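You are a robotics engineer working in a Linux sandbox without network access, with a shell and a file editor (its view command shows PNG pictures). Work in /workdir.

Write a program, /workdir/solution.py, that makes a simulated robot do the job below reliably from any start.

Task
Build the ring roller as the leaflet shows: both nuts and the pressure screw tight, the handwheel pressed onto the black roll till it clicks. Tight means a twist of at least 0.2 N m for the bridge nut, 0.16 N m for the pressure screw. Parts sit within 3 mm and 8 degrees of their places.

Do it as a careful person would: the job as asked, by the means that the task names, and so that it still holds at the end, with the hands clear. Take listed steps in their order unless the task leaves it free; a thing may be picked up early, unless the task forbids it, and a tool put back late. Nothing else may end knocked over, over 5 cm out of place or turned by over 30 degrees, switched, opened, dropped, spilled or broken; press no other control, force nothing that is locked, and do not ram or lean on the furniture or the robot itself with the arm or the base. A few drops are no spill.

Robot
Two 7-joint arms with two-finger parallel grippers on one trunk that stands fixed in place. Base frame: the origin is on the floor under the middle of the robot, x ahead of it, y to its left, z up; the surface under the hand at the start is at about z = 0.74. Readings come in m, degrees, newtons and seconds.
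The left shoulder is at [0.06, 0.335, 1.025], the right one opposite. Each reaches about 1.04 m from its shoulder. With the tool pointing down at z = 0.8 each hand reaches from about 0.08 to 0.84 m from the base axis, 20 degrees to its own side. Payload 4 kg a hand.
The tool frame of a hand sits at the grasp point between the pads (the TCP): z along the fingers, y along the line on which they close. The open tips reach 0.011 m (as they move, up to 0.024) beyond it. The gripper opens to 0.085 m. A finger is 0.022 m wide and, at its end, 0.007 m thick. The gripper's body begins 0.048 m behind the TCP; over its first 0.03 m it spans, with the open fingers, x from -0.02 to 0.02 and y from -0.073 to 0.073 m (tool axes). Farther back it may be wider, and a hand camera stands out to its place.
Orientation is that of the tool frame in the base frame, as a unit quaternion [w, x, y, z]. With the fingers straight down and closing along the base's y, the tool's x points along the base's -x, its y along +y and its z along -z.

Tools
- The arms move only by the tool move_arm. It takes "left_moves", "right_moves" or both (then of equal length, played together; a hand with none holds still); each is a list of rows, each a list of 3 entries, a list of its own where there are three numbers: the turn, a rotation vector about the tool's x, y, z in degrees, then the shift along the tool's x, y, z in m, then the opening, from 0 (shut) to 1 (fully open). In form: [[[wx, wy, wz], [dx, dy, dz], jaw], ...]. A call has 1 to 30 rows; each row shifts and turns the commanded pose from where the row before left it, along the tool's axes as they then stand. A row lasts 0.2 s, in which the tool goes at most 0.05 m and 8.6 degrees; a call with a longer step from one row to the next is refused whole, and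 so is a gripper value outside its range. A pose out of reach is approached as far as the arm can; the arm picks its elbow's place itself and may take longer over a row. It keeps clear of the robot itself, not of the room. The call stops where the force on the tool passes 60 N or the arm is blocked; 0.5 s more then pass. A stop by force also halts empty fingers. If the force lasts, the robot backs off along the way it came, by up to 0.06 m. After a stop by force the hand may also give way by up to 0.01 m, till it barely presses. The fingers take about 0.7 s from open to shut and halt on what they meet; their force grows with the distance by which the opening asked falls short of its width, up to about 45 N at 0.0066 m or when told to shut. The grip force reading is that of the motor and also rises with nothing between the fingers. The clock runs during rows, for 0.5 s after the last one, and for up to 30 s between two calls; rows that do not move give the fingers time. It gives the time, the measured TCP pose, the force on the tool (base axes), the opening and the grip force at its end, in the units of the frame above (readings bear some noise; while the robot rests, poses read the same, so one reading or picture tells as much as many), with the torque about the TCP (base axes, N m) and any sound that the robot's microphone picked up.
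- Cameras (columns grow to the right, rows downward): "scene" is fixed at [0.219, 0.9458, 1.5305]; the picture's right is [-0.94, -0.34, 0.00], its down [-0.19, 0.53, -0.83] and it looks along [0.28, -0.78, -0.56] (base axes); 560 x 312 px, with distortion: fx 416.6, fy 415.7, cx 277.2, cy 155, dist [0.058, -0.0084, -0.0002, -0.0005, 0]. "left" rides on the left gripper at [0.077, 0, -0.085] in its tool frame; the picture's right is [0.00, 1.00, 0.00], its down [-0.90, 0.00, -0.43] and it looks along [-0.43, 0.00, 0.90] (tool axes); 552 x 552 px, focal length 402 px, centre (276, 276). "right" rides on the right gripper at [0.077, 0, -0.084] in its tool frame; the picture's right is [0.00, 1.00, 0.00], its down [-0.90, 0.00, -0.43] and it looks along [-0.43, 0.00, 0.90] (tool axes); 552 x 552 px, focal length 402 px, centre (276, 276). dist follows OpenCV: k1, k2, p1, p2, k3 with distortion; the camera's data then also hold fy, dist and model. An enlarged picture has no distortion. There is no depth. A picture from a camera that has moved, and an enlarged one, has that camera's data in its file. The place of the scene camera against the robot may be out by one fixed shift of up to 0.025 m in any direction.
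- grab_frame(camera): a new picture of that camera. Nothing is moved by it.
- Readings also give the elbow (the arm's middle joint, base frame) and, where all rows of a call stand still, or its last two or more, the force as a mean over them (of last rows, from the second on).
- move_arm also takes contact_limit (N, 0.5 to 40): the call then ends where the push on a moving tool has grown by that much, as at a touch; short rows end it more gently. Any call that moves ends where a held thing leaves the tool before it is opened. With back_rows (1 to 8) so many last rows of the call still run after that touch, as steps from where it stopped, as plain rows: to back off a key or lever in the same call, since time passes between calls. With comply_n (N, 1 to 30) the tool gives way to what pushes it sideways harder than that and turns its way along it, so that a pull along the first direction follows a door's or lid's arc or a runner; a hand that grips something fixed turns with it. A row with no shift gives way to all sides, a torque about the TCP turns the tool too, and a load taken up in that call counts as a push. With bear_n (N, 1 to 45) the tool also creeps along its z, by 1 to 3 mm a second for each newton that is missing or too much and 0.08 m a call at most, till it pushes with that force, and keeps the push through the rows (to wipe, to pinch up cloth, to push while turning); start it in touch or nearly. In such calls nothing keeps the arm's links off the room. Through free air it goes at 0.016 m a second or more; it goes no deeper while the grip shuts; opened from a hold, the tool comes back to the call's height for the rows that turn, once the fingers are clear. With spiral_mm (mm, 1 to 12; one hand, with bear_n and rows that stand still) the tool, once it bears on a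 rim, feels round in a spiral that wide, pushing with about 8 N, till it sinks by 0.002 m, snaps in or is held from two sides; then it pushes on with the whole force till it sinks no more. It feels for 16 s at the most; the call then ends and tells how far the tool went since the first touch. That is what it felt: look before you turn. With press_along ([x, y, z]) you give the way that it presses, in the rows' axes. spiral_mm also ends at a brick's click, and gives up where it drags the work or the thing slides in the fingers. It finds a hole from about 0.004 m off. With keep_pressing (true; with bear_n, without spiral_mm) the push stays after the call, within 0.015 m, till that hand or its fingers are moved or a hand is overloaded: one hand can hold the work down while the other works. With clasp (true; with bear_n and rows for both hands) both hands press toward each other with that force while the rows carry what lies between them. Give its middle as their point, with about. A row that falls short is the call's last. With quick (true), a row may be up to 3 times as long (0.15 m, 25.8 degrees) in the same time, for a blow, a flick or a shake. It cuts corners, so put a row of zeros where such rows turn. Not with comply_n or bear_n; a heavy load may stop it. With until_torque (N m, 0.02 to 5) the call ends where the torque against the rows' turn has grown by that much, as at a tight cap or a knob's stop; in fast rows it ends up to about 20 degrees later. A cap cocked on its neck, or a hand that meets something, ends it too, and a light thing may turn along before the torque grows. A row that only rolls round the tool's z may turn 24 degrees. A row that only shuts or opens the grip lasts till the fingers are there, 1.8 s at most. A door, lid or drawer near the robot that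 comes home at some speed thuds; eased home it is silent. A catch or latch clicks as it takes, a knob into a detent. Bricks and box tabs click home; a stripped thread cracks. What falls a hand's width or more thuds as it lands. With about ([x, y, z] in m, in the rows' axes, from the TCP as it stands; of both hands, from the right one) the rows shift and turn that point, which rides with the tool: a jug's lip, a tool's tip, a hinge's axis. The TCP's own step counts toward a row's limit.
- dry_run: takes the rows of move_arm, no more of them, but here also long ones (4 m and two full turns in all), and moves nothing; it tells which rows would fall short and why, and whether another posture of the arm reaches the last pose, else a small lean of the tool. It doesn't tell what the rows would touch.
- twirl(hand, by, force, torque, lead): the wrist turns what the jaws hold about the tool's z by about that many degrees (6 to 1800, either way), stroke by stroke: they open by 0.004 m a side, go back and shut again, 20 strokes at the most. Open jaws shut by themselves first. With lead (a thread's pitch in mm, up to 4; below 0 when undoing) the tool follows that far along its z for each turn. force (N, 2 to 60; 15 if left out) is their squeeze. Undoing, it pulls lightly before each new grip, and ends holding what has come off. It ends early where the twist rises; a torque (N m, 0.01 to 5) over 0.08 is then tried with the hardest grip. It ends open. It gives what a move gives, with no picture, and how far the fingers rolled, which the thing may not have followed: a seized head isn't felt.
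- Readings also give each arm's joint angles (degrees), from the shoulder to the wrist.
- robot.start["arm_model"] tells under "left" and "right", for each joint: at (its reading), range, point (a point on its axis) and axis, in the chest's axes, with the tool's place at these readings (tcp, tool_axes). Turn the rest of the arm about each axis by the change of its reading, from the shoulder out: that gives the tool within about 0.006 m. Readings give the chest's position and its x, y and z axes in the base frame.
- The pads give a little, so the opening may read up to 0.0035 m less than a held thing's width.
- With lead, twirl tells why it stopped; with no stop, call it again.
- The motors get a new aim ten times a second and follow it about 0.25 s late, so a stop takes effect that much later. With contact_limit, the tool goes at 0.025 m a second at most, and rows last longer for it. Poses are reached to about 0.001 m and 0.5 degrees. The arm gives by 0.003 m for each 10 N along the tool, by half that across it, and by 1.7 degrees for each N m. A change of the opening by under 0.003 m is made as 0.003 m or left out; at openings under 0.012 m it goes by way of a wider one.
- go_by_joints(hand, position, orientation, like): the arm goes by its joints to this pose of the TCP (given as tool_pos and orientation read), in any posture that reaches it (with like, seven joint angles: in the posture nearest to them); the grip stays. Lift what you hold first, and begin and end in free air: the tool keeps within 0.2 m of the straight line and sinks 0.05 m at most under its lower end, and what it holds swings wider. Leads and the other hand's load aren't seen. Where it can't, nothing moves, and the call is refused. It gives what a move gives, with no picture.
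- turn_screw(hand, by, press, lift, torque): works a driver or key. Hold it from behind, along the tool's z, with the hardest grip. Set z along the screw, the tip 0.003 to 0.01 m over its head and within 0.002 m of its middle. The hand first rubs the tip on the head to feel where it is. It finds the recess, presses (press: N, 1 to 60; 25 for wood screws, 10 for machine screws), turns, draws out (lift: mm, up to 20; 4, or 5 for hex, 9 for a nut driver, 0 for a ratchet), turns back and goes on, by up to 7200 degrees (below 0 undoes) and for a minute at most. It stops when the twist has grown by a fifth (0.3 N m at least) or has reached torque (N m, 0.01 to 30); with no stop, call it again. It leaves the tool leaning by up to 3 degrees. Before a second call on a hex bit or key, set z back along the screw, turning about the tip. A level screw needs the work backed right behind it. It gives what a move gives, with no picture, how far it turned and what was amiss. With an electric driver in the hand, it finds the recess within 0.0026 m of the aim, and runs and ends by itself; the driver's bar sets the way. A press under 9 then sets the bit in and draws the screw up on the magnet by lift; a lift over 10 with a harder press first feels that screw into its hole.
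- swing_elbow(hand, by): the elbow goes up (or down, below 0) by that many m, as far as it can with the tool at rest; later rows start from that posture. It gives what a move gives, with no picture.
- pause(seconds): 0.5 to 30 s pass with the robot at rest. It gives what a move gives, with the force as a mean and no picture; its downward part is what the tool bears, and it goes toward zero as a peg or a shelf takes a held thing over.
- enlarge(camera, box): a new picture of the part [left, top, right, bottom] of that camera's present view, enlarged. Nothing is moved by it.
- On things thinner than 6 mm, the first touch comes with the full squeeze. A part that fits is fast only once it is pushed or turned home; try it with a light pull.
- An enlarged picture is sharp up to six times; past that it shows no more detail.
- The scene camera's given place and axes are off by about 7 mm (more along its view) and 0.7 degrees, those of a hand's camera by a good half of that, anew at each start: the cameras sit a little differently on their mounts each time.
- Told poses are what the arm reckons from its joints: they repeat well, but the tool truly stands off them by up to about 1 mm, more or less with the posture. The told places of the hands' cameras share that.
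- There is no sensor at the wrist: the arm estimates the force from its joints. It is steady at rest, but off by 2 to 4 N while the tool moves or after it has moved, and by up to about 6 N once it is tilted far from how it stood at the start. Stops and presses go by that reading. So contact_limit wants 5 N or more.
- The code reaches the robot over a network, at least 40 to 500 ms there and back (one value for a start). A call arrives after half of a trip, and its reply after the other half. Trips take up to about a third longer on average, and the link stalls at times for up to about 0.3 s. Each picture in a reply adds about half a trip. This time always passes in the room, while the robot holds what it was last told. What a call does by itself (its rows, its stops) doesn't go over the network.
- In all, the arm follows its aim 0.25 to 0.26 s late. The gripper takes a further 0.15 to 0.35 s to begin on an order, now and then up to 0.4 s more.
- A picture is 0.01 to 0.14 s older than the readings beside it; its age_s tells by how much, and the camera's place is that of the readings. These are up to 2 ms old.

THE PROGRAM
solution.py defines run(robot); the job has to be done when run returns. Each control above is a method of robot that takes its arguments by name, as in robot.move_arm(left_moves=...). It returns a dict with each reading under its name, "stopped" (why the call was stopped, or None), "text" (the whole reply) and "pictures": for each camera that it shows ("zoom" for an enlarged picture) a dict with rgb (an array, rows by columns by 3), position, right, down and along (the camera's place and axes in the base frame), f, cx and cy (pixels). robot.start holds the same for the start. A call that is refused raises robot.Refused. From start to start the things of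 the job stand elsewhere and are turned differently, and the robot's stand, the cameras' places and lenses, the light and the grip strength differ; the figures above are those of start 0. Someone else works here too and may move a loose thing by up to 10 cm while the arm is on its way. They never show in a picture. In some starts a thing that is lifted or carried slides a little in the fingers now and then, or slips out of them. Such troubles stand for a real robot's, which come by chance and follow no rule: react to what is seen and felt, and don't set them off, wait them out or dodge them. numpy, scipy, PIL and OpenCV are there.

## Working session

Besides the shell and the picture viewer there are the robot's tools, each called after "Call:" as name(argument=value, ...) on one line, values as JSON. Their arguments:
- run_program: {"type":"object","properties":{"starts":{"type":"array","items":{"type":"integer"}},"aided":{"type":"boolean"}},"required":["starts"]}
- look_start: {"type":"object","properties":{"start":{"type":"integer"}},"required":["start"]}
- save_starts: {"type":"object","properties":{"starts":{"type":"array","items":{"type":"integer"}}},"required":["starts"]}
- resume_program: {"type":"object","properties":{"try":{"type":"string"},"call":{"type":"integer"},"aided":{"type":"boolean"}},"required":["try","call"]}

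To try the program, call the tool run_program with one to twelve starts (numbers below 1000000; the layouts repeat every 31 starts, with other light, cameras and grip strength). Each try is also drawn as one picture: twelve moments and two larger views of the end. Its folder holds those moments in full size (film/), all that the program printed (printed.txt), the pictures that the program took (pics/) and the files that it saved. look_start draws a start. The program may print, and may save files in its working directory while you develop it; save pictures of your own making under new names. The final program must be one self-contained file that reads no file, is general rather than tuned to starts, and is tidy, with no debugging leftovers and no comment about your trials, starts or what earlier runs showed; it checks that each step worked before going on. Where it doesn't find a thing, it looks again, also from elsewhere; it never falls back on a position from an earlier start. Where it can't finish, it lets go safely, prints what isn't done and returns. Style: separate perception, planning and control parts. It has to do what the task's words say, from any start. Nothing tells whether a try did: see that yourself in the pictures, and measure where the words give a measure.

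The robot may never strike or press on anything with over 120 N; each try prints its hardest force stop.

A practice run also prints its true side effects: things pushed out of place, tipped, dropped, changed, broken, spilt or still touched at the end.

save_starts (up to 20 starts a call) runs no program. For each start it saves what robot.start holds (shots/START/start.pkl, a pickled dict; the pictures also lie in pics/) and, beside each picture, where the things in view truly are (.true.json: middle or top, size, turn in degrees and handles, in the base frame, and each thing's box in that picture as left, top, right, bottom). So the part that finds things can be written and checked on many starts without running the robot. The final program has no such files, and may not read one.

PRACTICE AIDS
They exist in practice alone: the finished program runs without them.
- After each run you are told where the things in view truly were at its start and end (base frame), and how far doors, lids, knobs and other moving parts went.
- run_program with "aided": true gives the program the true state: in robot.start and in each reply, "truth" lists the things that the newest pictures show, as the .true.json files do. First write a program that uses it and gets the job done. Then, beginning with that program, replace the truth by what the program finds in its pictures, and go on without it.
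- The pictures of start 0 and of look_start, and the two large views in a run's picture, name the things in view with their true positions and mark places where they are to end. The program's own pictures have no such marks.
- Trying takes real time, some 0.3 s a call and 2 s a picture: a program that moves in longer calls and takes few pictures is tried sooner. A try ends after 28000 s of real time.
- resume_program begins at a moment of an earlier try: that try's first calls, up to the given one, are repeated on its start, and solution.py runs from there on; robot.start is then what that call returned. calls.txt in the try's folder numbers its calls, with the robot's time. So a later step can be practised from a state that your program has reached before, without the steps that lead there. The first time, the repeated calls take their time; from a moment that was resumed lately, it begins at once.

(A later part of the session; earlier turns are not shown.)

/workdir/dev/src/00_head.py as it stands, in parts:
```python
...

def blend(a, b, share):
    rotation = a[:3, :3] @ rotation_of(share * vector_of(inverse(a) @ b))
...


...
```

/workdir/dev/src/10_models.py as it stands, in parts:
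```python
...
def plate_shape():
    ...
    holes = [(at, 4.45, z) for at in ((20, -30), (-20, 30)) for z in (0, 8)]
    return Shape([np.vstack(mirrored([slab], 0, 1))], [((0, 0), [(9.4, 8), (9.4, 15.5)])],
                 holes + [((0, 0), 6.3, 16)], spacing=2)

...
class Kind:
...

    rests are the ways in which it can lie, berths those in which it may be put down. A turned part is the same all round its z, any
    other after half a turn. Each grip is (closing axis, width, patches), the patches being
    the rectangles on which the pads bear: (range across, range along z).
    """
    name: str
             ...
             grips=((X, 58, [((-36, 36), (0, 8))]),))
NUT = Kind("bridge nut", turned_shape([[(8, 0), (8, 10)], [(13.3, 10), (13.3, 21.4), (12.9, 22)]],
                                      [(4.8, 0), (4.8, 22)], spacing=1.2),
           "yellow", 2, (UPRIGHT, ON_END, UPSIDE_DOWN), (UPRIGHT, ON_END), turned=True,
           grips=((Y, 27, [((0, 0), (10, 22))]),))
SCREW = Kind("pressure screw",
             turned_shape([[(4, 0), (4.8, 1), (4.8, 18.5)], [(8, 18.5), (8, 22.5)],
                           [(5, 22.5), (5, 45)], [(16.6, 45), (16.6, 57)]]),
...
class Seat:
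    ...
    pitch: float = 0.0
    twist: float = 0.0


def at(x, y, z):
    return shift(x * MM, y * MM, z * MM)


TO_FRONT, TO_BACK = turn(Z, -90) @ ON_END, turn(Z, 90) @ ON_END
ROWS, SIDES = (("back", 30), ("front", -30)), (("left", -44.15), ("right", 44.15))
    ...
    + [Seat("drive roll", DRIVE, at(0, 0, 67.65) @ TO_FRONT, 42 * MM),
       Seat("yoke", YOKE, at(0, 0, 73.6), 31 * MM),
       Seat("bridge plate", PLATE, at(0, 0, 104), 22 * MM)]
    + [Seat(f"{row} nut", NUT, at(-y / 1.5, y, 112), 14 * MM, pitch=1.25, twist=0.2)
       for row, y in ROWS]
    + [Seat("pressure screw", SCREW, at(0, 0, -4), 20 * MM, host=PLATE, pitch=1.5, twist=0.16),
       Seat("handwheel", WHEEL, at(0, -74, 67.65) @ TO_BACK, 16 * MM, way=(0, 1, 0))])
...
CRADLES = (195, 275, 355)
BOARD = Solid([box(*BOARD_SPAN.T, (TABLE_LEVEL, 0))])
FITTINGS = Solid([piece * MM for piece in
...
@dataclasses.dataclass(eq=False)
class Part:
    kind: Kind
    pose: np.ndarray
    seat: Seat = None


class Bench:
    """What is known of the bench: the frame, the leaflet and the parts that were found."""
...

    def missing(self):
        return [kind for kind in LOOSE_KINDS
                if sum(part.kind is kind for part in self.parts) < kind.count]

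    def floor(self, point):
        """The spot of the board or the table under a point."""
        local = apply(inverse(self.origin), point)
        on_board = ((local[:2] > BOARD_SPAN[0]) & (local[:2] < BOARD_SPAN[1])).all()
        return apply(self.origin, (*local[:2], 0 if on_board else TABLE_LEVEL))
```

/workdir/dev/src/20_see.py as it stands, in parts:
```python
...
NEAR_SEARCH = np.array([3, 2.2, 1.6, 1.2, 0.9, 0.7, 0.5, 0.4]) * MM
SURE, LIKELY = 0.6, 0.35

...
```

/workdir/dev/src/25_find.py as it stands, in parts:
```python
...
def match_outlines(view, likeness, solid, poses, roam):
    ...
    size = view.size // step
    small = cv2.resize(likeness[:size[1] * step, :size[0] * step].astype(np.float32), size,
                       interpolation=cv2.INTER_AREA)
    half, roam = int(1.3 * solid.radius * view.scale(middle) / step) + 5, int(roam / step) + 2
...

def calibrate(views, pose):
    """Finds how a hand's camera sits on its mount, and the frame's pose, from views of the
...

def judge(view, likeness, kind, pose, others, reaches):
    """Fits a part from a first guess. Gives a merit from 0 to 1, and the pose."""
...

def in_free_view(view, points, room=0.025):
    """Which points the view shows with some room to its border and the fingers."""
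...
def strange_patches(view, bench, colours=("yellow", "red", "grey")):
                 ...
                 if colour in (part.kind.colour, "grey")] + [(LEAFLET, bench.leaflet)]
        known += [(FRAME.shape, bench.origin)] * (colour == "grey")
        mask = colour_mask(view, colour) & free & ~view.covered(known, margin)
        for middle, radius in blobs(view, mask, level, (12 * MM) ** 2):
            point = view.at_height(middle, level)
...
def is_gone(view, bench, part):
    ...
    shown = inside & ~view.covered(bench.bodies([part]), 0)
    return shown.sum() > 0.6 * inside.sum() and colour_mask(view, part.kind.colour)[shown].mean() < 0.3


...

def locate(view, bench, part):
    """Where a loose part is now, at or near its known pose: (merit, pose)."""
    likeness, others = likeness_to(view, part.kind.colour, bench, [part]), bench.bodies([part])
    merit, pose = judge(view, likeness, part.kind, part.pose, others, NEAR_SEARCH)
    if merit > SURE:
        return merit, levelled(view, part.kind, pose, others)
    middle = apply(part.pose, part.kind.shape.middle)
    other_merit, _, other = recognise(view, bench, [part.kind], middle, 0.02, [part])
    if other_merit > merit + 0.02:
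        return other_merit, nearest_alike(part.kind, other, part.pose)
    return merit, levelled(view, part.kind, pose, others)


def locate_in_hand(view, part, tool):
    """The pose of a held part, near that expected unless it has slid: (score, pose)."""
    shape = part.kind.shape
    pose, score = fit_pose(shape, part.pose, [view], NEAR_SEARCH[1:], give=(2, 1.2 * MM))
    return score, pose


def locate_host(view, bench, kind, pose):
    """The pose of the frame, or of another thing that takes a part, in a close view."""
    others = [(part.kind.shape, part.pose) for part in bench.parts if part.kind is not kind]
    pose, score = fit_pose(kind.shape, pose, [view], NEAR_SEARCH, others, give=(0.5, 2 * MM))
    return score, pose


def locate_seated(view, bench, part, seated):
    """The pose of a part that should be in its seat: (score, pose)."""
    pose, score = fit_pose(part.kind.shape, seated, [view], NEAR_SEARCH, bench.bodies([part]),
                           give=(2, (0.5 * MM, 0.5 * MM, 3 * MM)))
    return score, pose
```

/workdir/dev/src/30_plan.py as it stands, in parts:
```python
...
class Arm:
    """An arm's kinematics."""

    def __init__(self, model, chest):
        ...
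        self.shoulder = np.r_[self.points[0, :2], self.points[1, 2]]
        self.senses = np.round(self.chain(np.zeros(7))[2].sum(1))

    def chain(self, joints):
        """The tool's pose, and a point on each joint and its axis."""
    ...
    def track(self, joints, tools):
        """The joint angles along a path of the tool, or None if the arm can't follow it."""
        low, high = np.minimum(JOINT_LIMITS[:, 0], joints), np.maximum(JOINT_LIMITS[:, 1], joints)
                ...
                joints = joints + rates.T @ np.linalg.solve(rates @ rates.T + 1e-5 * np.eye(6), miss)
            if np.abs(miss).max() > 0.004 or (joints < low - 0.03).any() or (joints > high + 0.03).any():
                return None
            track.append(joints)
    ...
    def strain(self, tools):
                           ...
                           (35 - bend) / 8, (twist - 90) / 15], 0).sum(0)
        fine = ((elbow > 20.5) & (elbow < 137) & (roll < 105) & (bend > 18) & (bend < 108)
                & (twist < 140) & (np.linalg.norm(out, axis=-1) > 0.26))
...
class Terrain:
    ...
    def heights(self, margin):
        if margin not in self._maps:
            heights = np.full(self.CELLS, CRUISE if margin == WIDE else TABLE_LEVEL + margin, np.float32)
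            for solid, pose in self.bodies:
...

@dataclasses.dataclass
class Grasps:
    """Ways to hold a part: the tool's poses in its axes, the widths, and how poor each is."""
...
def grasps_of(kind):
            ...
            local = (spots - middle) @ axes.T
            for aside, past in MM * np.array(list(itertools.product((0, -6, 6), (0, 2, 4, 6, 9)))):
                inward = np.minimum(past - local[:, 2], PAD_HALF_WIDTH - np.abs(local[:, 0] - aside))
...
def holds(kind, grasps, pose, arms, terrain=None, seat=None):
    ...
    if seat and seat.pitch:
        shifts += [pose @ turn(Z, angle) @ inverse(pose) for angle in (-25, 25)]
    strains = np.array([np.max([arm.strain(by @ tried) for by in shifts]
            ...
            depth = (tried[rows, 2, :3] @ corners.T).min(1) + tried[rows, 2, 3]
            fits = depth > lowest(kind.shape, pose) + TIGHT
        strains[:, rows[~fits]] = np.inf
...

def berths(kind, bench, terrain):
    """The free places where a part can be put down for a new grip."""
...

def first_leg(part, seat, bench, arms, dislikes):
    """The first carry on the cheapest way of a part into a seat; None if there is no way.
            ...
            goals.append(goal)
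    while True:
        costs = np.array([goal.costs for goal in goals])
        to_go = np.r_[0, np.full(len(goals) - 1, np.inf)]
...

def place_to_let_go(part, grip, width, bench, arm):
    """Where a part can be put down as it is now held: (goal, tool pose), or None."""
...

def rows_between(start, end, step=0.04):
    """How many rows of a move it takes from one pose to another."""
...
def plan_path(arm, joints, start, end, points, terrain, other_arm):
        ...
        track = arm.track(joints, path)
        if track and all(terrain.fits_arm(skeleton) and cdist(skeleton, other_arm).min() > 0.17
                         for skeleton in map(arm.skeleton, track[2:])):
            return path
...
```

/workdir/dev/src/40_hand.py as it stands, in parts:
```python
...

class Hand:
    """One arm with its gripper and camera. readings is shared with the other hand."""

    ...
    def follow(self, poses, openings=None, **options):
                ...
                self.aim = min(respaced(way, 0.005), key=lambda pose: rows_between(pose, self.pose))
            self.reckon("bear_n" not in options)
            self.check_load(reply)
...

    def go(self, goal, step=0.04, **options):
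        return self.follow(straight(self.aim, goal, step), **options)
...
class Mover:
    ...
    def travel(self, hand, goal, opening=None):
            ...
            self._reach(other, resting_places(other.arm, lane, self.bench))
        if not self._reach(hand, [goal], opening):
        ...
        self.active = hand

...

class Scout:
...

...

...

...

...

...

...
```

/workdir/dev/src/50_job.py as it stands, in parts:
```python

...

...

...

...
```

View /workdir/dev/m1.png

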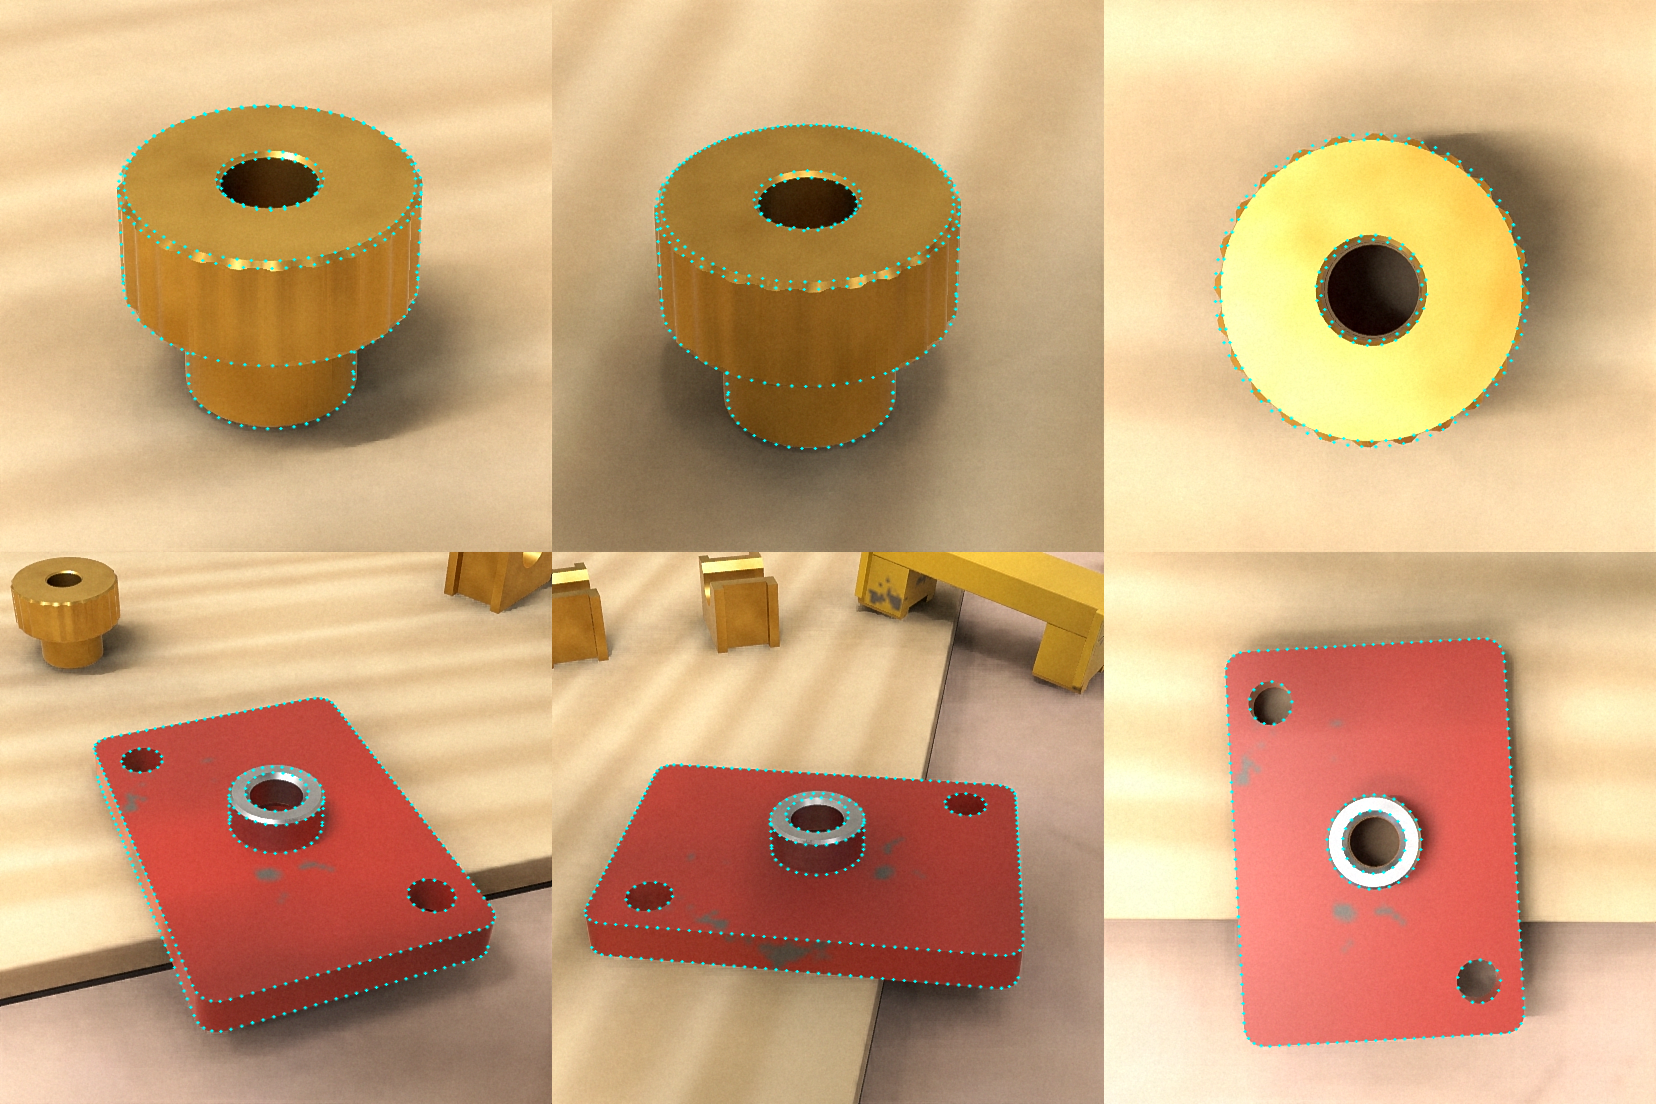

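```bash
cd /workdir
python3 - <<'E'
exec(open('dev/ed.py').read())
# ---- models
sub('1','''    rests are the ways in which it can lie, berths those in which it may be put down. A turned part is the same all round its z, any
    other after half a turn. Each grip is (closing axis, width, patches), the patches being
    the rectangles on which the pads bear: (range across, range along z).''','''    rests are the ways in which it can lie, berths those in which it may be put down. A turned
    part is the same all round its z, any other after half a turn. Each grip is (closing axis,
    width, patches), the patches being the rectangles on which the pads bear: (range across,
    range along z).''')
span('1','NUT = Kind(','SCREW = Kind(','''NUT = Kind("bridge nut",
           turned_shape([[(7.9, 0), (7.9, 11.2)], [(13.35, 11.2), (13.35, 21.5), (12.9, 22)]],
                        [(4.75, 0), (4.75, 22)], spacing=1.2),
           "yellow", 2, (UPRIGHT, ON_END, UPSIDE_DOWN), (UPRIGHT, ON_END), turned=True,
           grips=((Y, 27, [((0, 0), (11, 22))]),))
''')
sub('1','[(9.4, 8), (9.4, 15.5)]','[(9.45, 8), (9.45, 15.1)]')
sub('1','at(0, 0, 73.6), 31 * MM','at(0, 0, 72), 32 * MM')
sub('1','''    twist: float = 0.0

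''','''    twist: float = 0.0

    @property
    def fastens(self):
        """Whether the part has to be screwed or pressed home."""
        return bool(self.pitch) or self.kind is WHEEL

''')
sub('1','14 * MM, pitch=1.25, twist=0.2)','14 * MM, pitch=1.25 * MM, twist=0.2)')
sub('1','20 * MM, host=PLATE, pitch=1.5, twist=0.16),','20 * MM, host=PLATE, pitch=1.5 * MM,\n            twist=0.16),')
sub('1','BOARD = Solid([box(*BOARD_SPAN.T, (TABLE_LEVEL, 0))])','BOARD = Solid([box(*BOARD_SPAN.T, (TABLE_LEVEL, -MM))])')
sub('1','''class Part:
    kind: Kind
    pose: np.ndarray
    seat: Seat = None
''','''class Part:
    """A part that was found. A caught one is on its thread or shaft, but not yet home."""
    kind: Kind
    pose: np.ndarray
    seat: Seat = None
    caught: bool = False
''')
sub('1','''    def missing(self):
        return [kind for kind in LOOSE_KINDS
                if sum(part.kind is kind for part in self.parts) < kind.count]
''','''    def missing(self):
        """The kinds of the parts that are yet to be found, once for each part."""
        return [kind for kind in LOOSE_KINDS
                for _ in range(kind.count - sum(part.kind is kind for part in self.parts))]

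    def loose(self, kind):
        return [part for part in self.parts if part.kind is kind and not part.seat]
''')
sub('2','SURE, LIKELY = 0.6, 0.35','CERTAIN, SURE, LIKELY = 0.72, 0.6, 0.35')
# ---- perception
sub('25','''    small = cv2.resize(likeness[:size[1] * step, :size[0] * step].astype(np.float32), size,
                       interpolation=cv2.INTER_AREA)''','''    small = np.nan_to_num(likeness[:size[1] * step, :size[0] * step], nan=0.3)
    small = cv2.resize(small.astype(np.float32), size, interpolation=cv2.INTER_AREA)''')
span('25','def calibrate(views, pose):','def find_leaflet(','''def sight_frame(view, bench):
    """The frame's pose as a camera shows it that may sit askew, and the share of its edges."""
    contrast, rough = find_frame(view, bench.origin[2, 3])
    others = [(part.kind.shape, part.pose) for part in bench.parts]
    return max((fit_pose(FRAME.shape, guess, [view], WIDE_SEARCH, others, give=(3, 0.012))
                for guess in [bench.origin] + [rough] * (contrast > LIKELY)), key=lambda fit: fit[1])


def calibrate(sightings, pose, leeway):
    """Finds how a hand's camera sits on its mount, and the frame's pose.

    sightings are (view, frame as seen), with the hand turned differently for each. The frame
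    is taken to stand level on the board, and within about the leeway of the pose.
    """
    outlines = [view.edges(FRAME.shape, seen) for view, seen in sightings]
    looseness = np.r_[[0.01] * 3, [0.007] * 3, 0.003, 0.003, 3 * leeway, leeway, leeway, 0.6 * MM,
                      np.tile([0.003] * 3 + [0.0012] * 3, len(sightings))]

    def misses(values):
        mount, motion, *slacks = (small_motion(six) for six in values.reshape(-1, 6))
        found = [values / looseness]
        for slack, (view, _), (points, pixels, normals) in zip(slacks, sightings, outlines):
            local = apply(inverse(view.told @ mount @ slack) @ pose @ motion, points)
            found.append(np.sum((view.pixels(local) - pixels) * normals, 1) / view.scale(pose[:3, 3]) / MM)
        return np.concatenate(found)

    values = least_squares(misses, np.zeros(len(looseness)), x_scale=MM, max_nfev=12).x
    found = pose @ small_motion(values[6:12])
    return small_motion(values[:6]), righted(found, found[:3, 2], found[:3, 3])


''')
span('25','def judge(view','def in_free_view(','''def mean_of(likeness, mask):
    """The mean likeness of those pixels of a mask of which it is known."""
    known = likeness[mask & ~np.isnan(likeness)]
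    return float(known.sum() / max(len(known), 0.2 * mask.sum(), 1))


def judge(view, likeness, kind, pose, others, reaches):
    """Fits a part from a first guess. Gives a merit from 0 to 1, and the pose."""
    pose, score = fit_pose(kind.shape, pose, [view], reaches, others, give=(25, 0.012))
    inside = view.silhouette(kind.shape, pose)
    width = 2 * int(2 * MM * view.scale(pose[:3, 3])) + 3
    ring = (cv2.dilate(inside.astype(np.uint8), np.ones((width, width))) > 0) & ~inside
    return score * max(mean_of(likeness, inside) - 0.6 * mean_of(likeness, ring), 0), pose


def settled(view, bench, kind, pose, others):
    """The pose fitted anew as the nearest of the part's rests, unless the view belies that."""
    up = max((variant[:3, :3] @ rest[2, :3] for rest in kind.rests
              for variant in alike(kind, pose, 180)), key=lambda up: up[2])
    if angle_between(up, Z) > 10:
        return pose
    middle = apply(pose, kind.shape.middle)
    level, give = righted(pose, up, middle), np.full(3, 5 * MM)
    gap = lowest(kind.shape, level) - bench.floor(middle)[2]
    if abs(gap) < 3.5 * MM:
        level = moved(level, view.at_height(view.project(middle), middle[2] - gap) - middle)
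        give[2] = 0.3 * MM
    level, score = fit_pose(kind.shape, level, [view], NEAR_SEARCH[-5:], others,
                            give=((0.1, 0.1, 5), give))
    return level if score > edge_score(kind.shape, pose, [view], others) - 0.05 else pose


def likeness_to(view, colour, bench, without=()):
    """How much each pixel looks like a part of that colour that is not yet known, or like one
    of those left out. It is not a number where the fingers or glare leave that open."""
    known = view.covered([(part.kind.shape, part.pose) for part in bench.parts
                          if part.kind.colour == colour and part not in without], 1)
    for part in without:
        known &= ~view.silhouette(part.kind.shape, part.pose)
    mask, (red, _, light) = colour_mask(view, colour), tones(view)
    glare = ~mask & (light > 5.2) & (red < 0.07)
    return np.where(view.covered() | glare, np.nan, np.where(known, 0.3 * mask, mask))


def footings(view, bench, point):
    """The spots on which a thing may rest that is seen towards a point near the floor."""
    spots = [bench.floor(point)]
    for height in np.arange(20, 121, 25) * MM:
        spot = view.at_height(view.project(point), bench.origin[2, 3] + height + 0.012) - 0.012 * Z
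        if (np.abs(apply(inverse(bench.origin), spot)[:2]) < (0.09, 0.055)).all():
            spots.append(spot)
    return spots


def recognise(view, bench, kinds, spots, radius, without=()):
    """The part that best explains a patch of colour over one of the spots: (merit, kind, pose)."""
    likeness, others = likeness_to(view, kinds[0].colour, bench, without), bench.bodies(without)
    best = 0.0, None, None
    for any_way, spot in itertools.product((False, True), spots):
        guesses, roam = [], (0.6 * radius + 0.008) * view.scale(spot)
        for kind in kinds:
            poses = [rested(kind.shape, rotation, spot) for rotation in attitudes(kind, any_way)]
            matches = match_outlines(view, likeness, kind.shape, poses, roam)
            guesses += [(contrast, kind, pose) for contrast, pose in matches[:16]]
        guesses.sort(key=lambda guess: -guess[0])
        fits = [judge(view, likeness, kind, pose, others, NEAR_SEARCH[:4]) + (kind,)
                for contrast, kind, pose in guesses[:20] if contrast > max(0.25, guesses[0][0] - 0.2)]
        for _, pose, kind in sorted(fits, key=lambda fit: -fit[0])[:3]:
            merit, pose = judge(view, likeness, kind, pose, others, NEAR_SEARCH[2:])
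            if merit > best[0] + 0.02 * any_way:
                best = merit, kind, settled(view, bench, kind, pose, others)
        if best[0] > CERTAIN:
            break
    return best


''')
sub('25','''        known += [(FRAME.shape, bench.origin)] * (colour == "grey")
''','')
sub('25','blobs(view, mask, level, (12 * MM) ** 2):','blobs(view, mask, level, (20 * MM if colour == "grey" else 11 * MM) ** 2):')
sub('25','''    return shown.sum() > 0.6 * inside.sum() and colour_mask(view, part.kind.colour)[shown].mean() < 0.3
''','''    likeness = np.nan_to_num(likeness_to(view, part.kind.colour, bench, [part]), nan=0.5)
    return shown.sum() > 0.6 * inside.sum() and likeness[shown].mean() < 0.3
''')
span('25','def locate(view',None,'''def locate(view, bench, part):
    """Where a loose part is now, at or near its known pose: (merit, pose)."""
    likeness, others = likeness_to(view, part.kind.colour, bench, [part]), bench.bodies([part])
    merit, pose = judge(view, likeness, part.kind, part.pose, others, NEAR_SEARCH)
    if merit < CERTAIN and not part.caught:
        spot = np.r_[apply(part.pose, part.kind.shape.middle)[:2], lowest(part.kind.shape, part.pose)]
        other_merit, _, other = recognise(view, bench, [part.kind], [spot], 0.02, [part])
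        if other_merit > merit + 0.03:
            return other_merit, nearest_alike(part.kind, other, part.pose)
    return merit, settled(view, bench, part.kind, pose, others)


def locate_in_hand(view, part, tool):
    """The pose of a held part, which may have slid or swung between the pads: (score, pose)."""
    shape, pads = part.kind.shape, tool @ shift(z=0.015)
    pose, score = fit_pose(shape, part.pose, [view], NEAR_SEARCH[1:], give=(2, 1.2 * MM))
    slides = [pads @ at(x, 0, z) @ turn(Y, angle) @ inverse(pads) @ part.pose
              for x in range(-9, 10, 3) for z in range(-6, 13, 3) for angle in range(-24, 25, 6)]
    slides.sort(key=lambda slide: -edge_score(shape, slide, [view], reach=1.5 * MM))
    slid, slid_score = max((fit_pose(shape, slide, [view], NEAR_SEARCH[1:], give=(2, 1.2 * MM))
                            for slide in slides[:6]), key=lambda fit: fit[1])
    return (slid_score, slid) if slid_score > score + 0.04 else (score, pose)


def locate_host(view, bench, kind, pose):
    """The pose of the frame, or of another thing that takes a part, in a close view."""
    others = [(part.kind.shape, part.pose) for part in bench.parts if part.kind is not kind]
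    pose, score = max((fit_pose(kind.shape, pose, [view], reaches, others, give=(0.5, reaches[1]))
                       for reaches in (NEAR_SEARCH, np.r_[WIDE_SEARCH[2:4], NEAR_SEARCH])),
                      key=lambda fit: fit[1])
    return score, pose


def locate_seated(view, bench, part, seat, seated):
    """How far short of its seat a part stands: (merit, distance)."""
    shape, others, way = part.kind.shape, bench.bodies([part]), bench.origin[:3, :3] @ seat.way
    pose, score = max((fit_pose(shape, moved(seated, -short * way), [view], NEAR_SEARCH[-4:], others,
                                give=(0.7, 0.4 * MM)) for short in np.arange(0, seat.depth + 0.004, 1.5 * MM)),
                      key=lambda fit: fit[1] - 0.05 * (distance(fit[0], seated) > 2 * MM))
    mask, (_, pixels, _) = view.silhouette(shape, pose), view.edges(shape, pose, others)
    shown = np.zeros(mask.shape, np.uint8)
    shown[tuple(pixels.astype(int).T[::-1])] = 1
    width = 2 * int(1.5 * MM * view.scale(pose[:3, 3])) + 1
    mask &= cv2.dilate(shown, np.ones((width, width))) > 0
    coloured = mean_of(likeness_to(view, part.kind.colour, bench, [Part(part.kind, pose), part]), mask)
    return score * min(coloured / 0.55, 1), float((seated - pose)[:3, 3] @ way)
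''')
sub('0','''def blend(a, b, share):''','''def righted(pose, up, pivot):
    """The pose turned about a pivot so that a direction comes to point straight up."""
    return shift(*pivot) @ swing(up, Z) @ shift(*-pivot) @ pose


def blend(a, b, share):''')
# ---- planning
sub('3','''    """An arm's kinematics."""
''','''    """An arm's kinematics. dislikes are tool poses that have gone badly, and cost more."""
''')
sub('3','''        self.senses = np.round(self.chain(np.zeros(7))[2].sum(1))
''','''        self.senses = np.round(self.chain(np.zeros(7))[2].sum(1))
        self.dislikes = []
''')
sub('3','''path of the tool, or None if the arm can't follow it."""''','''path of the tool, as far as the arm can follow it."""''')
sub('3','''(joints > high + 0.03).any():
                return None''','''(joints > high + 0.03).any():
                break''')
sub('3','''        fine = ((elbow > 20.5)''','''        cost += np.maximum(-np.sign(self.shoulder[1]) * tools[..., 1, 3] - 0.12, 0) / 0.08
        for other in self.dislikes:
            near = np.linalg.norm(tools[..., :3, 3] - other[:3, 3], axis=-1) < 0.05
            cost += near * (1.5 + 4 * (np.sum(tools[..., :3, :3] * other[:3, :3], (-1, -2)) > 2.75))
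        fine = ((elbow > 20.5)''')
sub('3','CRUISE if margin == WIDE else TABLE_LEVEL + margin, np.float32)','CRUISE if margin == WIDE else TABLE_LEVEL - MM + margin,\n                              np.float32)')
sub('3','(0, 2, 4, 6, 9)','(0, 1.5, 3, 4.5, 6.5, 9)')
sub('3','for angle in (-25, 25)]','for angle in (-35, 35)]')
sub('3','fits = depth > lowest(kind.shape, pose) + TIGHT','fits = depth > lowest(kind.shape, pose) + TIGHT - MM')
span('3','def berths(kind','@dataclasses.dataclass\nclass Leg','''def free_spots(kind, bench, terrain):
    """Some spots of the board, near the frame's front, with room for a part and the fingers."""
    room = kind.shape.radius + 0.025
    pad = np.vstack([circle(radius, 3 * MM, 40) for radius in np.arange(0, room, 0.008)])
    spots = np.array([bench.origin @ shift(x, y) for x in np.arange(-0.36, 0.37, 0.03)
                      for y in np.arange(BOARD_SPAN[0, 1] + room - 0.01, BOARD_SPAN[1, 1] - room, 0.02)])
    before_frame, chosen = apply(bench.origin, (0, -0.13, 0)), []
    for spot in sorted(spots[terrain.clear(spots, pad, TIGHT)][:, :3, 3],
                       key=lambda spot: np.linalg.norm(spot - before_frame)):
        if len(chosen) < 5 and all(np.linalg.norm(spot - other) > 0.11 for other in chosen):
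            chosen.append(spot)
    return chosen


def berths(kind, bench, terrain):
    """The free places where a part can be put down for a new grip."""
    if kind in (IDLER, DRIVE, WHEEL):
        cradles = ([at(370, -105, 29) @ TO_BACK] if kind is WHEEL
                   else [at(x, 58, 24) @ way for x in CRADLES for way in (TO_FRONT, TO_BACK)])
        return [Goal(bench.origin @ place) for place in cradles
                if terrain.clear(bench.origin @ place, [(0, 0, 0.005)], TIGHT)[0]]
    goals = [Goal(rested(kind.shape, pose_of(bench.origin[:3, :3]) @ turn(Z, yaw) @ rest, spot))
             for spot in free_spots(kind, bench, terrain) for rest in kind.berths
             for yaw in range(0, 360 if rest is not UPRIGHT else 1 if kind.turned else 180, 45)]
    if kind is SCREW and bench.host(IN_STAND) is not None:
        goals.append(Goal(bench.host(IN_STAND) @ IN_STAND.place, IN_STAND))
    return goals


''')
span('3','def first_leg(','    while True:\n        costs','''def first_leg(part, seat, bench, arms):
    """The first carry on the cheapest way of a part into a seat; None if there is no way."""
    kind, grasps, terrain = part.kind, grasps_of(part.kind), Terrain(bench, [part])
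    goals = [Goal(bench.host(seat) @ seat.place, seat)]
    goals[0].costs, goals[0].tools = holds(kind, grasps, goals[0].pose, arms, terrain, seat)
    if part.caught:
        pick_costs, picks = 0, shift(*(part.pose - goals[0].pose)[:3, 3]) @ goals[0].tools
    else:
        pick_costs, picks = holds(kind, grasps, part.pose, arms, terrain)
    if (pick_costs + grasps.costs + goals[0].costs).min() > REGRIP_COST + 2 and not part.caught:
        for goal in berths(kind, bench, terrain):
            goal.costs = holds(kind, grasps, goal.pose, arms)[0]
            goals.append(goal)
''')
span('3','def place_to_let_go(','def rows_between(','''def place_to_let_go(part, tool, width, bench, arm):
    """A pose in which a part can be put down as the tool holds it: in a berth if it can be,
    else with the tool much as it is."""
    kind, terrain, grip = part.kind, Terrain(bench, [part]), inverse(tool) @ part.pose
    grasp, options = Grasps(inverse(grip)[None], np.array([width]), np.zeros(1)), []
    for goal in berths(kind, bench, terrain):
        costs, tools = holds(kind, grasp, goal.pose, [arm], terrain)
        if not goal.seat:
            options.append((costs.item() + 3 * (goal.pose[2, 2] < 0.9), tools[0, 0] @ grip))
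    for spot, yaw in itertools.product(free_spots(kind, bench, terrain), range(0, 360, 45)):
        there = rested(kind.shape, turn(Z, yaw) @ pose_of(part.pose[:3, :3]), spot) @ inverse(grip)
        rise = max(terrain.shortfall(there, whole_hand(width + 0.016), TIGHT)[0], 0)
        options.append((arm.strain(there) + 12 + rise / MM, moved(there, rise * Z) @ grip))
    return min(options, key=lambda option: option[0])[1]


def wound(pose, centre, degrees, pitch=0.0):
    """A pose turned clockwise about the upright through the centre, down a thread."""
    return shift(*centre - pitch * degrees / 360 * Z) @ turn(Z, -degrees) @ shift(*-centre) @ pose


def stroke(arm, joints, tools, width, terrain, other_arm):
    """As many of the tool poses, from the first on, as the arm can take without meeting anything."""
    count = 0
    for tool, angles in zip(tools, arm.track(joints, tools)):
        skeleton = arm.skeleton(angles)
        if not (terrain.fits_hand(tool, width, margin=0.0)[0] and terrain.fits_arm(skeleton)
                and cdist(skeleton, other_arm).min() > 0.17):
            break
        count += 1
    return tools[:count]


''')
sub('3','''        if track and all(terrain.fits_arm(skeleton) and cdist(skeleton, other_arm).min() > 0.17
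                         for skeleton in map(arm.skeleton, track[2:])):''','''        if len(track) == len(path) and all(
                terrain.fits_arm(skeleton) and cdist(skeleton, other_arm).min() > 0.17
                for skeleton in map(arm.skeleton, track[2:])):''')
# ---- hands
sub('4','''class Hand:
''','''class Slip(Setback):
    """A part has fallen out of the fingers."""

    def __init__(self, part, point):
        super().__init__(f"the {part.kind.name} slipped out of the fingers")
        self.part, self.point = part, point


class Hand:
''')
span('4','            self.reckon("bear_n" not in options)','    def go(self, goal','''            self.reckon("bear_n" not in options and "measured" not in str(reply["stopped"]))
            if self.load and self.width < 4 * MM:
                part, self.load = self.load, None
                raise Slip(part, self.pose[:3, 3])
            if reply["stopped"]:
                break
        return reply

''')
sub('4','''        if not self._reach(hand, [goal], opening):
''','''        if not self._reach(hand, [goal], opening):
            hand.arm.dislikes.append(goal)
''')
span('4','class Scout:','    def find_leaflet(self):','''class Scout:
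    """Looks for things with the hands' cameras, and keeps the bench up to date."""

    def __init__(self, mover):
        self.mover, self.hands, self.bench = mover, mover.hands, mover.bench
        self.lead = self.bench.origin[:3, 3]

    def aim(self, target, ranges, towards=-Z, hands=None, unlike=()):
        """Brings a camera to bear on a target, with the hand turned unlike the given poses.
        Gives the hand, or None if none gets there."""
        for _ in range(8):
            terrain, options = Terrain(self.bench), []
            for hand in hands or [hand for hand in self.hands if hand.calibrated]:
                tools, costs = viewpoints(hand.arm, hand.pose, target, ranges,
                                          self.bench.origin[:3, :3] @ towards, terrain)
                for pose in unlike:
                    costs += 12 * np.exp(np.sum(tools[:, :3, :3] * pose[:3, :3], (1, 2)) - 3)
                    costs += 3 * np.exp(8 * (tools[:, :3, 2] @ pose[:3, 2] - 1))
                if len(costs):
                    options.append((costs.min() + 2 * (hand is not self.mover.active), hand,
                                    tools[costs.argmin()]))
            if not options:
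                break
            _, hand, tool = min(options, key=lambda option: option[0])
            try:
                self.mover.travel(hand, tool, FULL_OPENING)
                return hand
            except Setback:
                hand.arm.dislikes.append(tool)
        return None

    def calibrate(self, hand):
        """Finds how a hand's camera sits, from views of the frame. The first hand to do so
        also fixes the frame's place."""
        bench, sightings, poses = self.bench, [], []
        first, level = not self.mover.other(hand).calibrated, TABLE_HEIGHT - TABLE_LEVEL
        while not hand.calibrated and len(sightings) < 4 and len(poses) < 8:
            if not self.aim(apply(bench.origin, (0, 0, 0.04)), (0.3, 0.37, 0.45), (0, 0.4, -1), [hand], poses):
                break
            poses.append(hand.pose)
            view = hand.view(apply(bench.origin, FRAME.shape.corners * 1.3) if sightings else None)
            if not sightings:
                hand.tint = view.tint = board_tint(view, bench.origin)
            seen, score = sight_frame(view, bench)
            if score > SURE:
                sightings.append((view, seen))
                if first:
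                    guess = pose_of(righted(seen, seen[:3, 2], 0 * Z)[:3, :3], (*seen[:2, 3], level))
                    hand.mount, bench.origin = calibrate(sightings, guess, 0.02)
                else:
                    hand.mount, _ = calibrate(sightings, bench.origin, MM)
        hand.calibrated |= len(sightings) >= 2 + first

''')
sub('4','(0.45, 0.55), origin[:3, :3] @ (aside, 1, -1.2))','(0.45, 0.55), (aside, 1, -1.2))')
sub('4','''            origin = self.bench.origin
            hand = self.aim(apply(origin, (0, 0.17, 0.02))''','''            hand = self.aim(apply(self.bench.origin, (0, 0.17, 0.02))''')
span('4','    def search(self, near):','def find_bench(','''    def lose(self, part, point):
        """Forgets a part; the search for it is to begin at the point."""
        self.bench.parts.remove(part)
        self.lead = self.bench.floor(point)

    def search(self):
        """Looks over the bench, outward from the lead, till every part is accounted for."""
        bench = self.bench
        grid = itertools.product(*(np.arange(low + 0.015, high, 0.03) for low, high in WORK_SPAN.T))
        cells = np.array([bench.floor(apply(bench.origin, (x, y, 0))) + 0.012 * Z for x, y in grid])
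        cells = cells[LEAFLET.gap(apply(inverse(bench.leaflet), cells)) > 0.005]
        for towards in ((0, 0.1, -1), (0.6, 0.5, -1), (-0.6, 0.3, -1), (0, -0.5, -1)):
            unseen, last, riddles = cells, self.lead, []
            while bench.missing() and len(unseen):
                crowd = (cdist(unseen, unseen) < 0.14).sum(1) / 60 * (len(unseen) < len(cells))
                last = unseen[np.argmax(crowd - np.linalg.norm(unseen - last, axis=1)
                                        - np.linalg.norm(unseen - self.lead, axis=1))]
                unseen = unseen[np.linalg.norm(unseen - last, axis=1) > 0.07]
                hand = self.aim(last, (0.36, 0.3, 0.45), towards)
                if hand:
                    view = hand.view()
                    riddles += self.take_stock(hand, view)
                    unseen = unseen[~in_free_view(view, unseen)]
            for colour, point in sorted(riddles, key=lambda riddle: np.linalg.norm(riddle[1] - self.lead))[:6]:
                if any(kind.colour == colour for kind in bench.missing()):
                    self.look_at(point, np.array(towards) * (-1, 1, 1) + (0.4, 0.2, 0))

    def look_at(self, point, towards=(0, 0.1, -1)):
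        """Takes stock of what lies round a point."""
        hand = self.aim(point, (0.25, 0.32), towards)
        if hand:
            self.take_stock(hand, hand.view())

    def take_stock(self, hand, view):
        """Forgets the loose parts that are gone from a view, and notes those new in it.
        Gives the patches that remain unexplained, as (colour, point)."""
        bench, riddles = self.bench, []
        bench.parts = [part for part in bench.parts
                       if part.seat or part.caught or not is_gone(view, bench, part)]
        for colour, point, radius in strange_patches(view, bench):
            wanted = colour != "grey" or any(kind.colour == colour for kind in bench.missing())
            if wanted and in_free_view(view, point[None])[0]:
                close = hand.view(point + (radius + 0.014) * np.vstack([np.eye(3), -np.eye(3)]))
                if not self.identify(close, colour, point, radius):
                    riddles.append((colour, point))
        return riddles

    def identify(self, view, colour, point, radius):
        """Notes the parts that make up a patch of colour. Gives whether they explain it."""
        bench = self.bench
        kinds = [kind for kind in LOOSE_KINDS
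                 if kind.colour == colour and (kind in bench.missing() or bench.loose(kind))]
        for _ in range(3 * bool(kinds)):
            merit, kind, pose = recognise(view, bench, kinds, footings(view, bench, point), radius)
            if merit < (LIKELY if kind in bench.missing() else SURE):
                break
            if kind not in bench.missing():
                bench.parts.remove(min(bench.loose(kind), key=lambda part: distance(part.pose, pose)))
            bench.parts.append(Part(kind, pose))
            rest = [patch for patch in strange_patches(view, bench, [colour])
                    if np.linalg.norm(patch[1] - point) < radius]
            if not rest:
                return True
            _, point, radius = rest[0]
        return False


''')
open('dev/src/50_job.py','w').write('''

class Fitter:
    """Picks parts up and puts them in their places."""

    def __init__(self, scout):
        self.scout, self.mover, self.hands, self.bench = scout, scout.mover, scout.hands, scout.bench
        self.unfound = 0

    def take(self, hand, part, leg):
        """Looks at the part from close by, and grips it if it still lies as planned."""
        planned, terrain = part.pose, Terrain(self.bench, [part])
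        opening, above = terrain.opening_for(leg.tool, leg.width), leg.tool @ shift(z=-LOOK_BACK)
        self.mover.travel(hand, above, max(opening, 0.05))
        merit, pose = locate(hand.view(surroundings(part, 0.012)), self.bench, part)
        if merit < LIKELY:
            hand.arm.dislikes.append(leg.tool)
            if not part.caught:
                self.scout.lose(part, planned[:3, 3])
            raise Setback(f"the {part.kind.name} is not seen where it was")
        part.pose = pose
        tool = pose @ inverse(planned) @ leg.tool
        if distance(tool, leg.tool) > 6 * MM or angle_apart(tool, leg.tool) > 7:
            raise Setback(f"the {part.kind.name} lies differently")
        tool = moved(tool, Z * next((rise for rise in np.arange(0, 2.1, 0.5) * MM
                                     if terrain.fits_hand(moved(tool, rise * Z), leg.width)[0]), 0))
        hand.opening = opening
        hand.follow([tool @ shift(z=-back) for back in np.linspace(LOOK_BACK - 0.01, 0, 7)],
                    contact_limit=9)
        if distance(hand.pose, tool) < 3 * MM:
            hand.set_opening(0.0)
            if -4 * MM < hand.width - leg.width < 3 * MM:
                grip, aimed = inverse(hand.pose) @ part.pose, inverse(tool) @ part.pose
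                hand.load, hand.grip_width = part, hand.width
                hand.grip = moved(aimed, (grip - aimed)[:3, 3] * (1, 0, 1))
                return
            hand.set_opening(opening)
        hand.go(above)
        hand.arm.dislikes.append(tool)
        self.scout.look_at(pose[:3, 3])
        raise Setback(f"the fingers did not shut on the {part.kind.name} as planned")

    def sight(self, hand, around=np.zeros((0, 3))):
        """Measures how the load sits in the fingers, in a view that also shows the points
        around. Gives the view, or None if the load can't be made out."""
        part = hand.load
        part.pose = hand.pose @ hand.grip
        view = hand.view(np.vstack([around, surroundings(part, 0.008)]))
        score, pose = locate_in_hand(view, part, hand.pose)
        if score < LIKELY:
            return None
        part.pose, hand.grip = pose, inverse(hand.pose) @ pose
        return view

    def put_down(self, hand, target):
        """Sets the load down on the board or in a cradle."""
        self.mover.travel(hand, moved(target, 0.035 * Z) @ inverse(hand.grip))
        self.sight(hand)
        tool = target @ inverse(hand.grip)
        hand.go(moved(tool, 0.025 * Z))
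        hand.go(moved(tool, -1.5 * MM * Z), step=0.004, contact_limit=5)
        self.let_go(hand, 0.03)

    def let_go(self, hand, rise):
        part, hand.load = hand.load, None
        part.pose = hand.pose @ hand.grip
        hand.opening = Terrain(self.bench, [part]).opening_for(hand.pose, hand.grip_width + MM)
        hand.follow([hand.aim] + straight(hand.aim, moved(hand.aim, rise * Z), 0.02))

    def line_up(self, hand, seat, place):
        """Brings the load just before its seat, going by pictures that show both.
        Gives the load's pose for when it is home."""
        part, host = hand.load, self.bench.host(seat)
        way = host[:3, :3] @ seat.way
        mouth = (host @ place)[:3, 3] - way * seat.depth
        for _ in range(3):
            grip, view = hand.grip, self.sight(hand, mouth + box((-0.035, 0.035), (-0.035, 0.035), [0]))
            if view is None:
                raise Setback(f"the {part.kind.name} can't be made out in the fingers")
            score, seen = locate_host(view, self.bench, seat.host, host)
            if score < LIKELY:
                hand.arm.dislikes.append(hand.aim)
                if seat.host is STAND:
                    self.scout.lose(self.bench.loose(STAND)[0], host[:3, 3])
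                raise Setback(f"the {seat.host.name} can't be made out")
            slid = distance(grip, hand.grip) > 3 * MM or angle_apart(grip, hand.grip) > 4
            if slid and not suits(part, hand.grip, hand.grip_width, host @ place, self.bench, hand.arm, seat):
                raise Setback(f"the {part.kind.name} has slid too far in the fingers")
            hand.go(moved(seen @ place, -way * (seat.depth + (10 if slid else 5) * MM)) @ inverse(hand.grip))
            if not slid:
                break
        return seen @ place

    def insert(self, hand, seat, target):
        """Brings the load into its seat, or onto its thread or shaft. Gives its pose when home."""
        host = self.bench.host(seat)
        place, way = inverse(host) @ target, host[:3, :3] @ seat.way
        enough = seat.depth - 2.5 * MM if seat.fastens else 2.5 * MM
        self.mover.travel(hand, moved(target, -way * (seat.depth + 0.014)) @ inverse(hand.grip))
        for attempt in range(4):
            target = self.line_up(hand, seat, place)
            tool = target @ inverse(hand.grip)
            hand.go(moved(tool, way * MM), step=0.004, contact_limit=7)
            if attempt and (tool - hand.pose)[:3, 3] @ way > enough:
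                hand.follow([hand.aim] * 2, bear_n=10, spiral_mm=3,
                            press_along=(way @ hand.aim[:3, :3]).tolist())
            short = (tool - hand.pose)[:3, 3] @ way
            if short < enough:
                return moved(target, np.cross(way, np.cross((hand.aim - tool)[:3, 3], way)))
            hand.go(moved(hand.aim, -way * (seat.depth + 0.01 - short)), step=0.015)
        hand.arm.dislikes.append(tool)
        raise Setback(f"the {hand.load.kind.name} does not go in")

    def wind(self, hand, seat, centre, step, rows, opening, **options):
        """Sets the fingers, then turns the hand about a thread by up to so many rows of a step
        each. Gives the angle that it turned, and whether it was stopped."""
        start, other = hand.aim, self.mover.other(hand)
        tools = stroke(hand.arm, hand.joints,
                       [wound(start, centre, step * (k + 1), seat.pitch * (step > 0)) for k in range(rows)],
                       hand.grip_width, Terrain(self.bench, [hand.load]), other.arm.skeleton(other.joints))
        hand.opening = opening
        reply = hand.follow([start] + tools, **options)
        angle = np.degrees(np.arctan2(*(hand.aim @ inverse(start))[0, 1::-1]))
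        return (np.sign(step) * angle + 10) % 360 - 10, bool(reply["stopped"])

    def screw_home(self, hand, seat, target):
        """Runs the load down its thread stroke by stroke, and tightens it."""
        centre, width = target[:3, 3], hand.grip_width
        hand.go(moved(hand.aim, -2 * MM * Z))
        to_go = 360 * (seat.depth / seat.pitch + 1)
        for _ in range(90):
            angle, stopped = self.wind(hand, seat, centre, 8.3, 29, width - 1.5 * MM, until_torque=0.2)
            to_go -= angle
            if stopped:
                self.wind(hand, seat, centre, -8.3, 6, width + 9 * MM)
                if self.wind(hand, seat, centre, 1.6, 29, 0.0, until_torque=2 * seat.twist)[1]:
                    return
            if to_go < 0:
                break
            self.wind(hand, seat, centre, -8.3, 29, width + 9 * MM)
        raise Setback(f"the {hand.load.kind.name} does not tighten")

    def press_home(self, hand, seat, target):
        """Presses the load onto its shaft till it clicks."""

    def carry(self, part, leg):
        hand, seat = self.hands[leg.arm], leg.goal.seat
        target = leg.end @ inverse(leg.tool) @ part.pose
        self.take(hand, part, leg)
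        if part.caught:
            target = moved(part.pose, np.dot((target - part.pose)[:3, 3], self.way(seat)) * self.way(seat))
        else:
            hand.go(moved(hand.aim, 0.025 * Z), step=0.015)
            if seat is None:
                self.put_down(hand, target)
                return
            target = self.insert(hand, seat, target)
        if seat.fastens:
            part.caught = True
            (self.screw_home if seat.pitch else self.press_home)(hand, seat, target)
        self.let_go(hand, seat.depth + 0.02)
        self.confirm(hand, part, seat, target)

    def way(self, seat):
        return self.bench.origin[:3, :3] @ seat.way

    def confirm(self, hand, part, seat, target):
        """Checks that a part sits in its seat, from further sides if a view leaves a doubt."""
        host, looks = self.bench.host(seat), [(0.0, 0.0)]
        home = nearest_alike(part.kind, host @ seat.place, target)
        part.pose = home
        for towards in (None, (0.3, 1, -1.3), (1, 0.3, -1.3), (-1, 0.3, -1.3)):
            if towards:
                hand = self.scout.aim(apply(home, part.kind.shape.middle), (0.2, 0.27), towards)
            if hand:
                view = hand.view(surroundings(part, 0.025))
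                _, seen = locate_host(view, self.bench, seat.host, host)
                looks.append(locate_seated(view, self.bench, part, seat, seen @ inverse(host) @ home))
                if looks[-1][0] > 0.5 and looks[-1][1] < 2 * MM:
                    break
        merit, short = max(looks, key=lambda look: look[0] + 0.15 * (look[0] > 0.5 and look[1] < 2 * MM))
        if merit > LIKELY and short < 2 * MM:
            part.seat, part.caught = None if seat is IN_STAND else seat, False
            return
        if merit > LIKELY:
            part.pose, part.caught = moved(home, -short * self.way(seat)), part.caught and short < seat.depth
        else:
            self.scout.lose(part, home[:3, 3])
        raise Setback(f"the {part.kind.name} does not sit right")

    def free_hands(self):
        """Lets go of whatever is still held, where that does no harm."""
        for hand in self.hands:
            if hand.load and hand.load.caught:
                self.let_go(hand, 0.04)
            elif hand.load:
                hand.load.pose = hand.pose @ hand.grip
                self.put_down(hand, place_to_let_go(hand.load, hand.pose, hand.grip_width, self.bench, hand.arm))

    def choose(self, seat):
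        """The part that is easiest to get into the seat, and its first carry."""
        bench, arms = self.bench, [hand.arm for hand in self.hands]
        for hand in self.hands:
            self.scout.calibrate(hand)
        if len(bench.missing()) > self.unfound or not bench.loose(seat.kind):
            self.scout.search()
        self.unfound = len(bench.missing())
        parts = [part for part in bench.loose(seat.kind) if part.caught] or bench.loose(seat.kind)
        legs = [(part, first_leg(part, seat, bench, arms)) for part in parts]
        legs = [(part, leg) for part, leg in legs if leg]
        if not legs:
            for part in parts:
                if not part.caught:
                    self.scout.lose(part, part.pose[:3, 3])
            raise Dead_end(f"no {seat.kind.name} is in sight and in reach")
        return min(legs, key=lambda option: option[1].cost)

    def fill(self, seat):
        """Gets a part into the seat, by as many carries as it takes. Gives whether it did."""
        patience = 16
        for hand in self.hands:
            hand.arm.dislikes.clear()
        while patience > 0:
            patience -= 1
            try:
                self.free_hands()
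                part, leg = self.choose(seat)
                self.carry(part, leg)
                if part.seat is seat:
                    return True
            except Setback as setback:
                print(f"{seat.name}: {setback}")
                if isinstance(setback, Slip):
                    self.scout.lose(setback.part, setback.point)
                patience -= 5 * isinstance(setback, DeadEnd)
        return False
'''.replace('Dead_end','DeadEnd'))
sub('4','''class Slip(Setback):''','''class DeadEnd(Setback):
    """There is no part that could be taken."""


class Slip(Setback):''')
sub('3','''def wound(pose''','''def suits(part, grip, width, target, bench, arm, seat):
    """Whether a part can be brought to the target in its seat with the grip that it has."""
    tool = target @ inverse(grip)
    leans = seat.pitch and angle_between(tool[:3, 2], -Z) > 25
    return bool(not leans and np.isfinite(arm.strain(np.array([tool, moved(tool, seat.depth * Z)]))).all()
                and Terrain(bench, [part]).fits_hand(tool, width, margin=0.5 * MM)[0])


def wound(pose''')
E
cat dev/src/*.py > /tmp/all.py && python3 -m pyflakes /tmp/all.py 2>&1 | head; python3 -c "exec(open('/tmp/all.py').read())"
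```

```text
python3.13: No module named pyflakes
```

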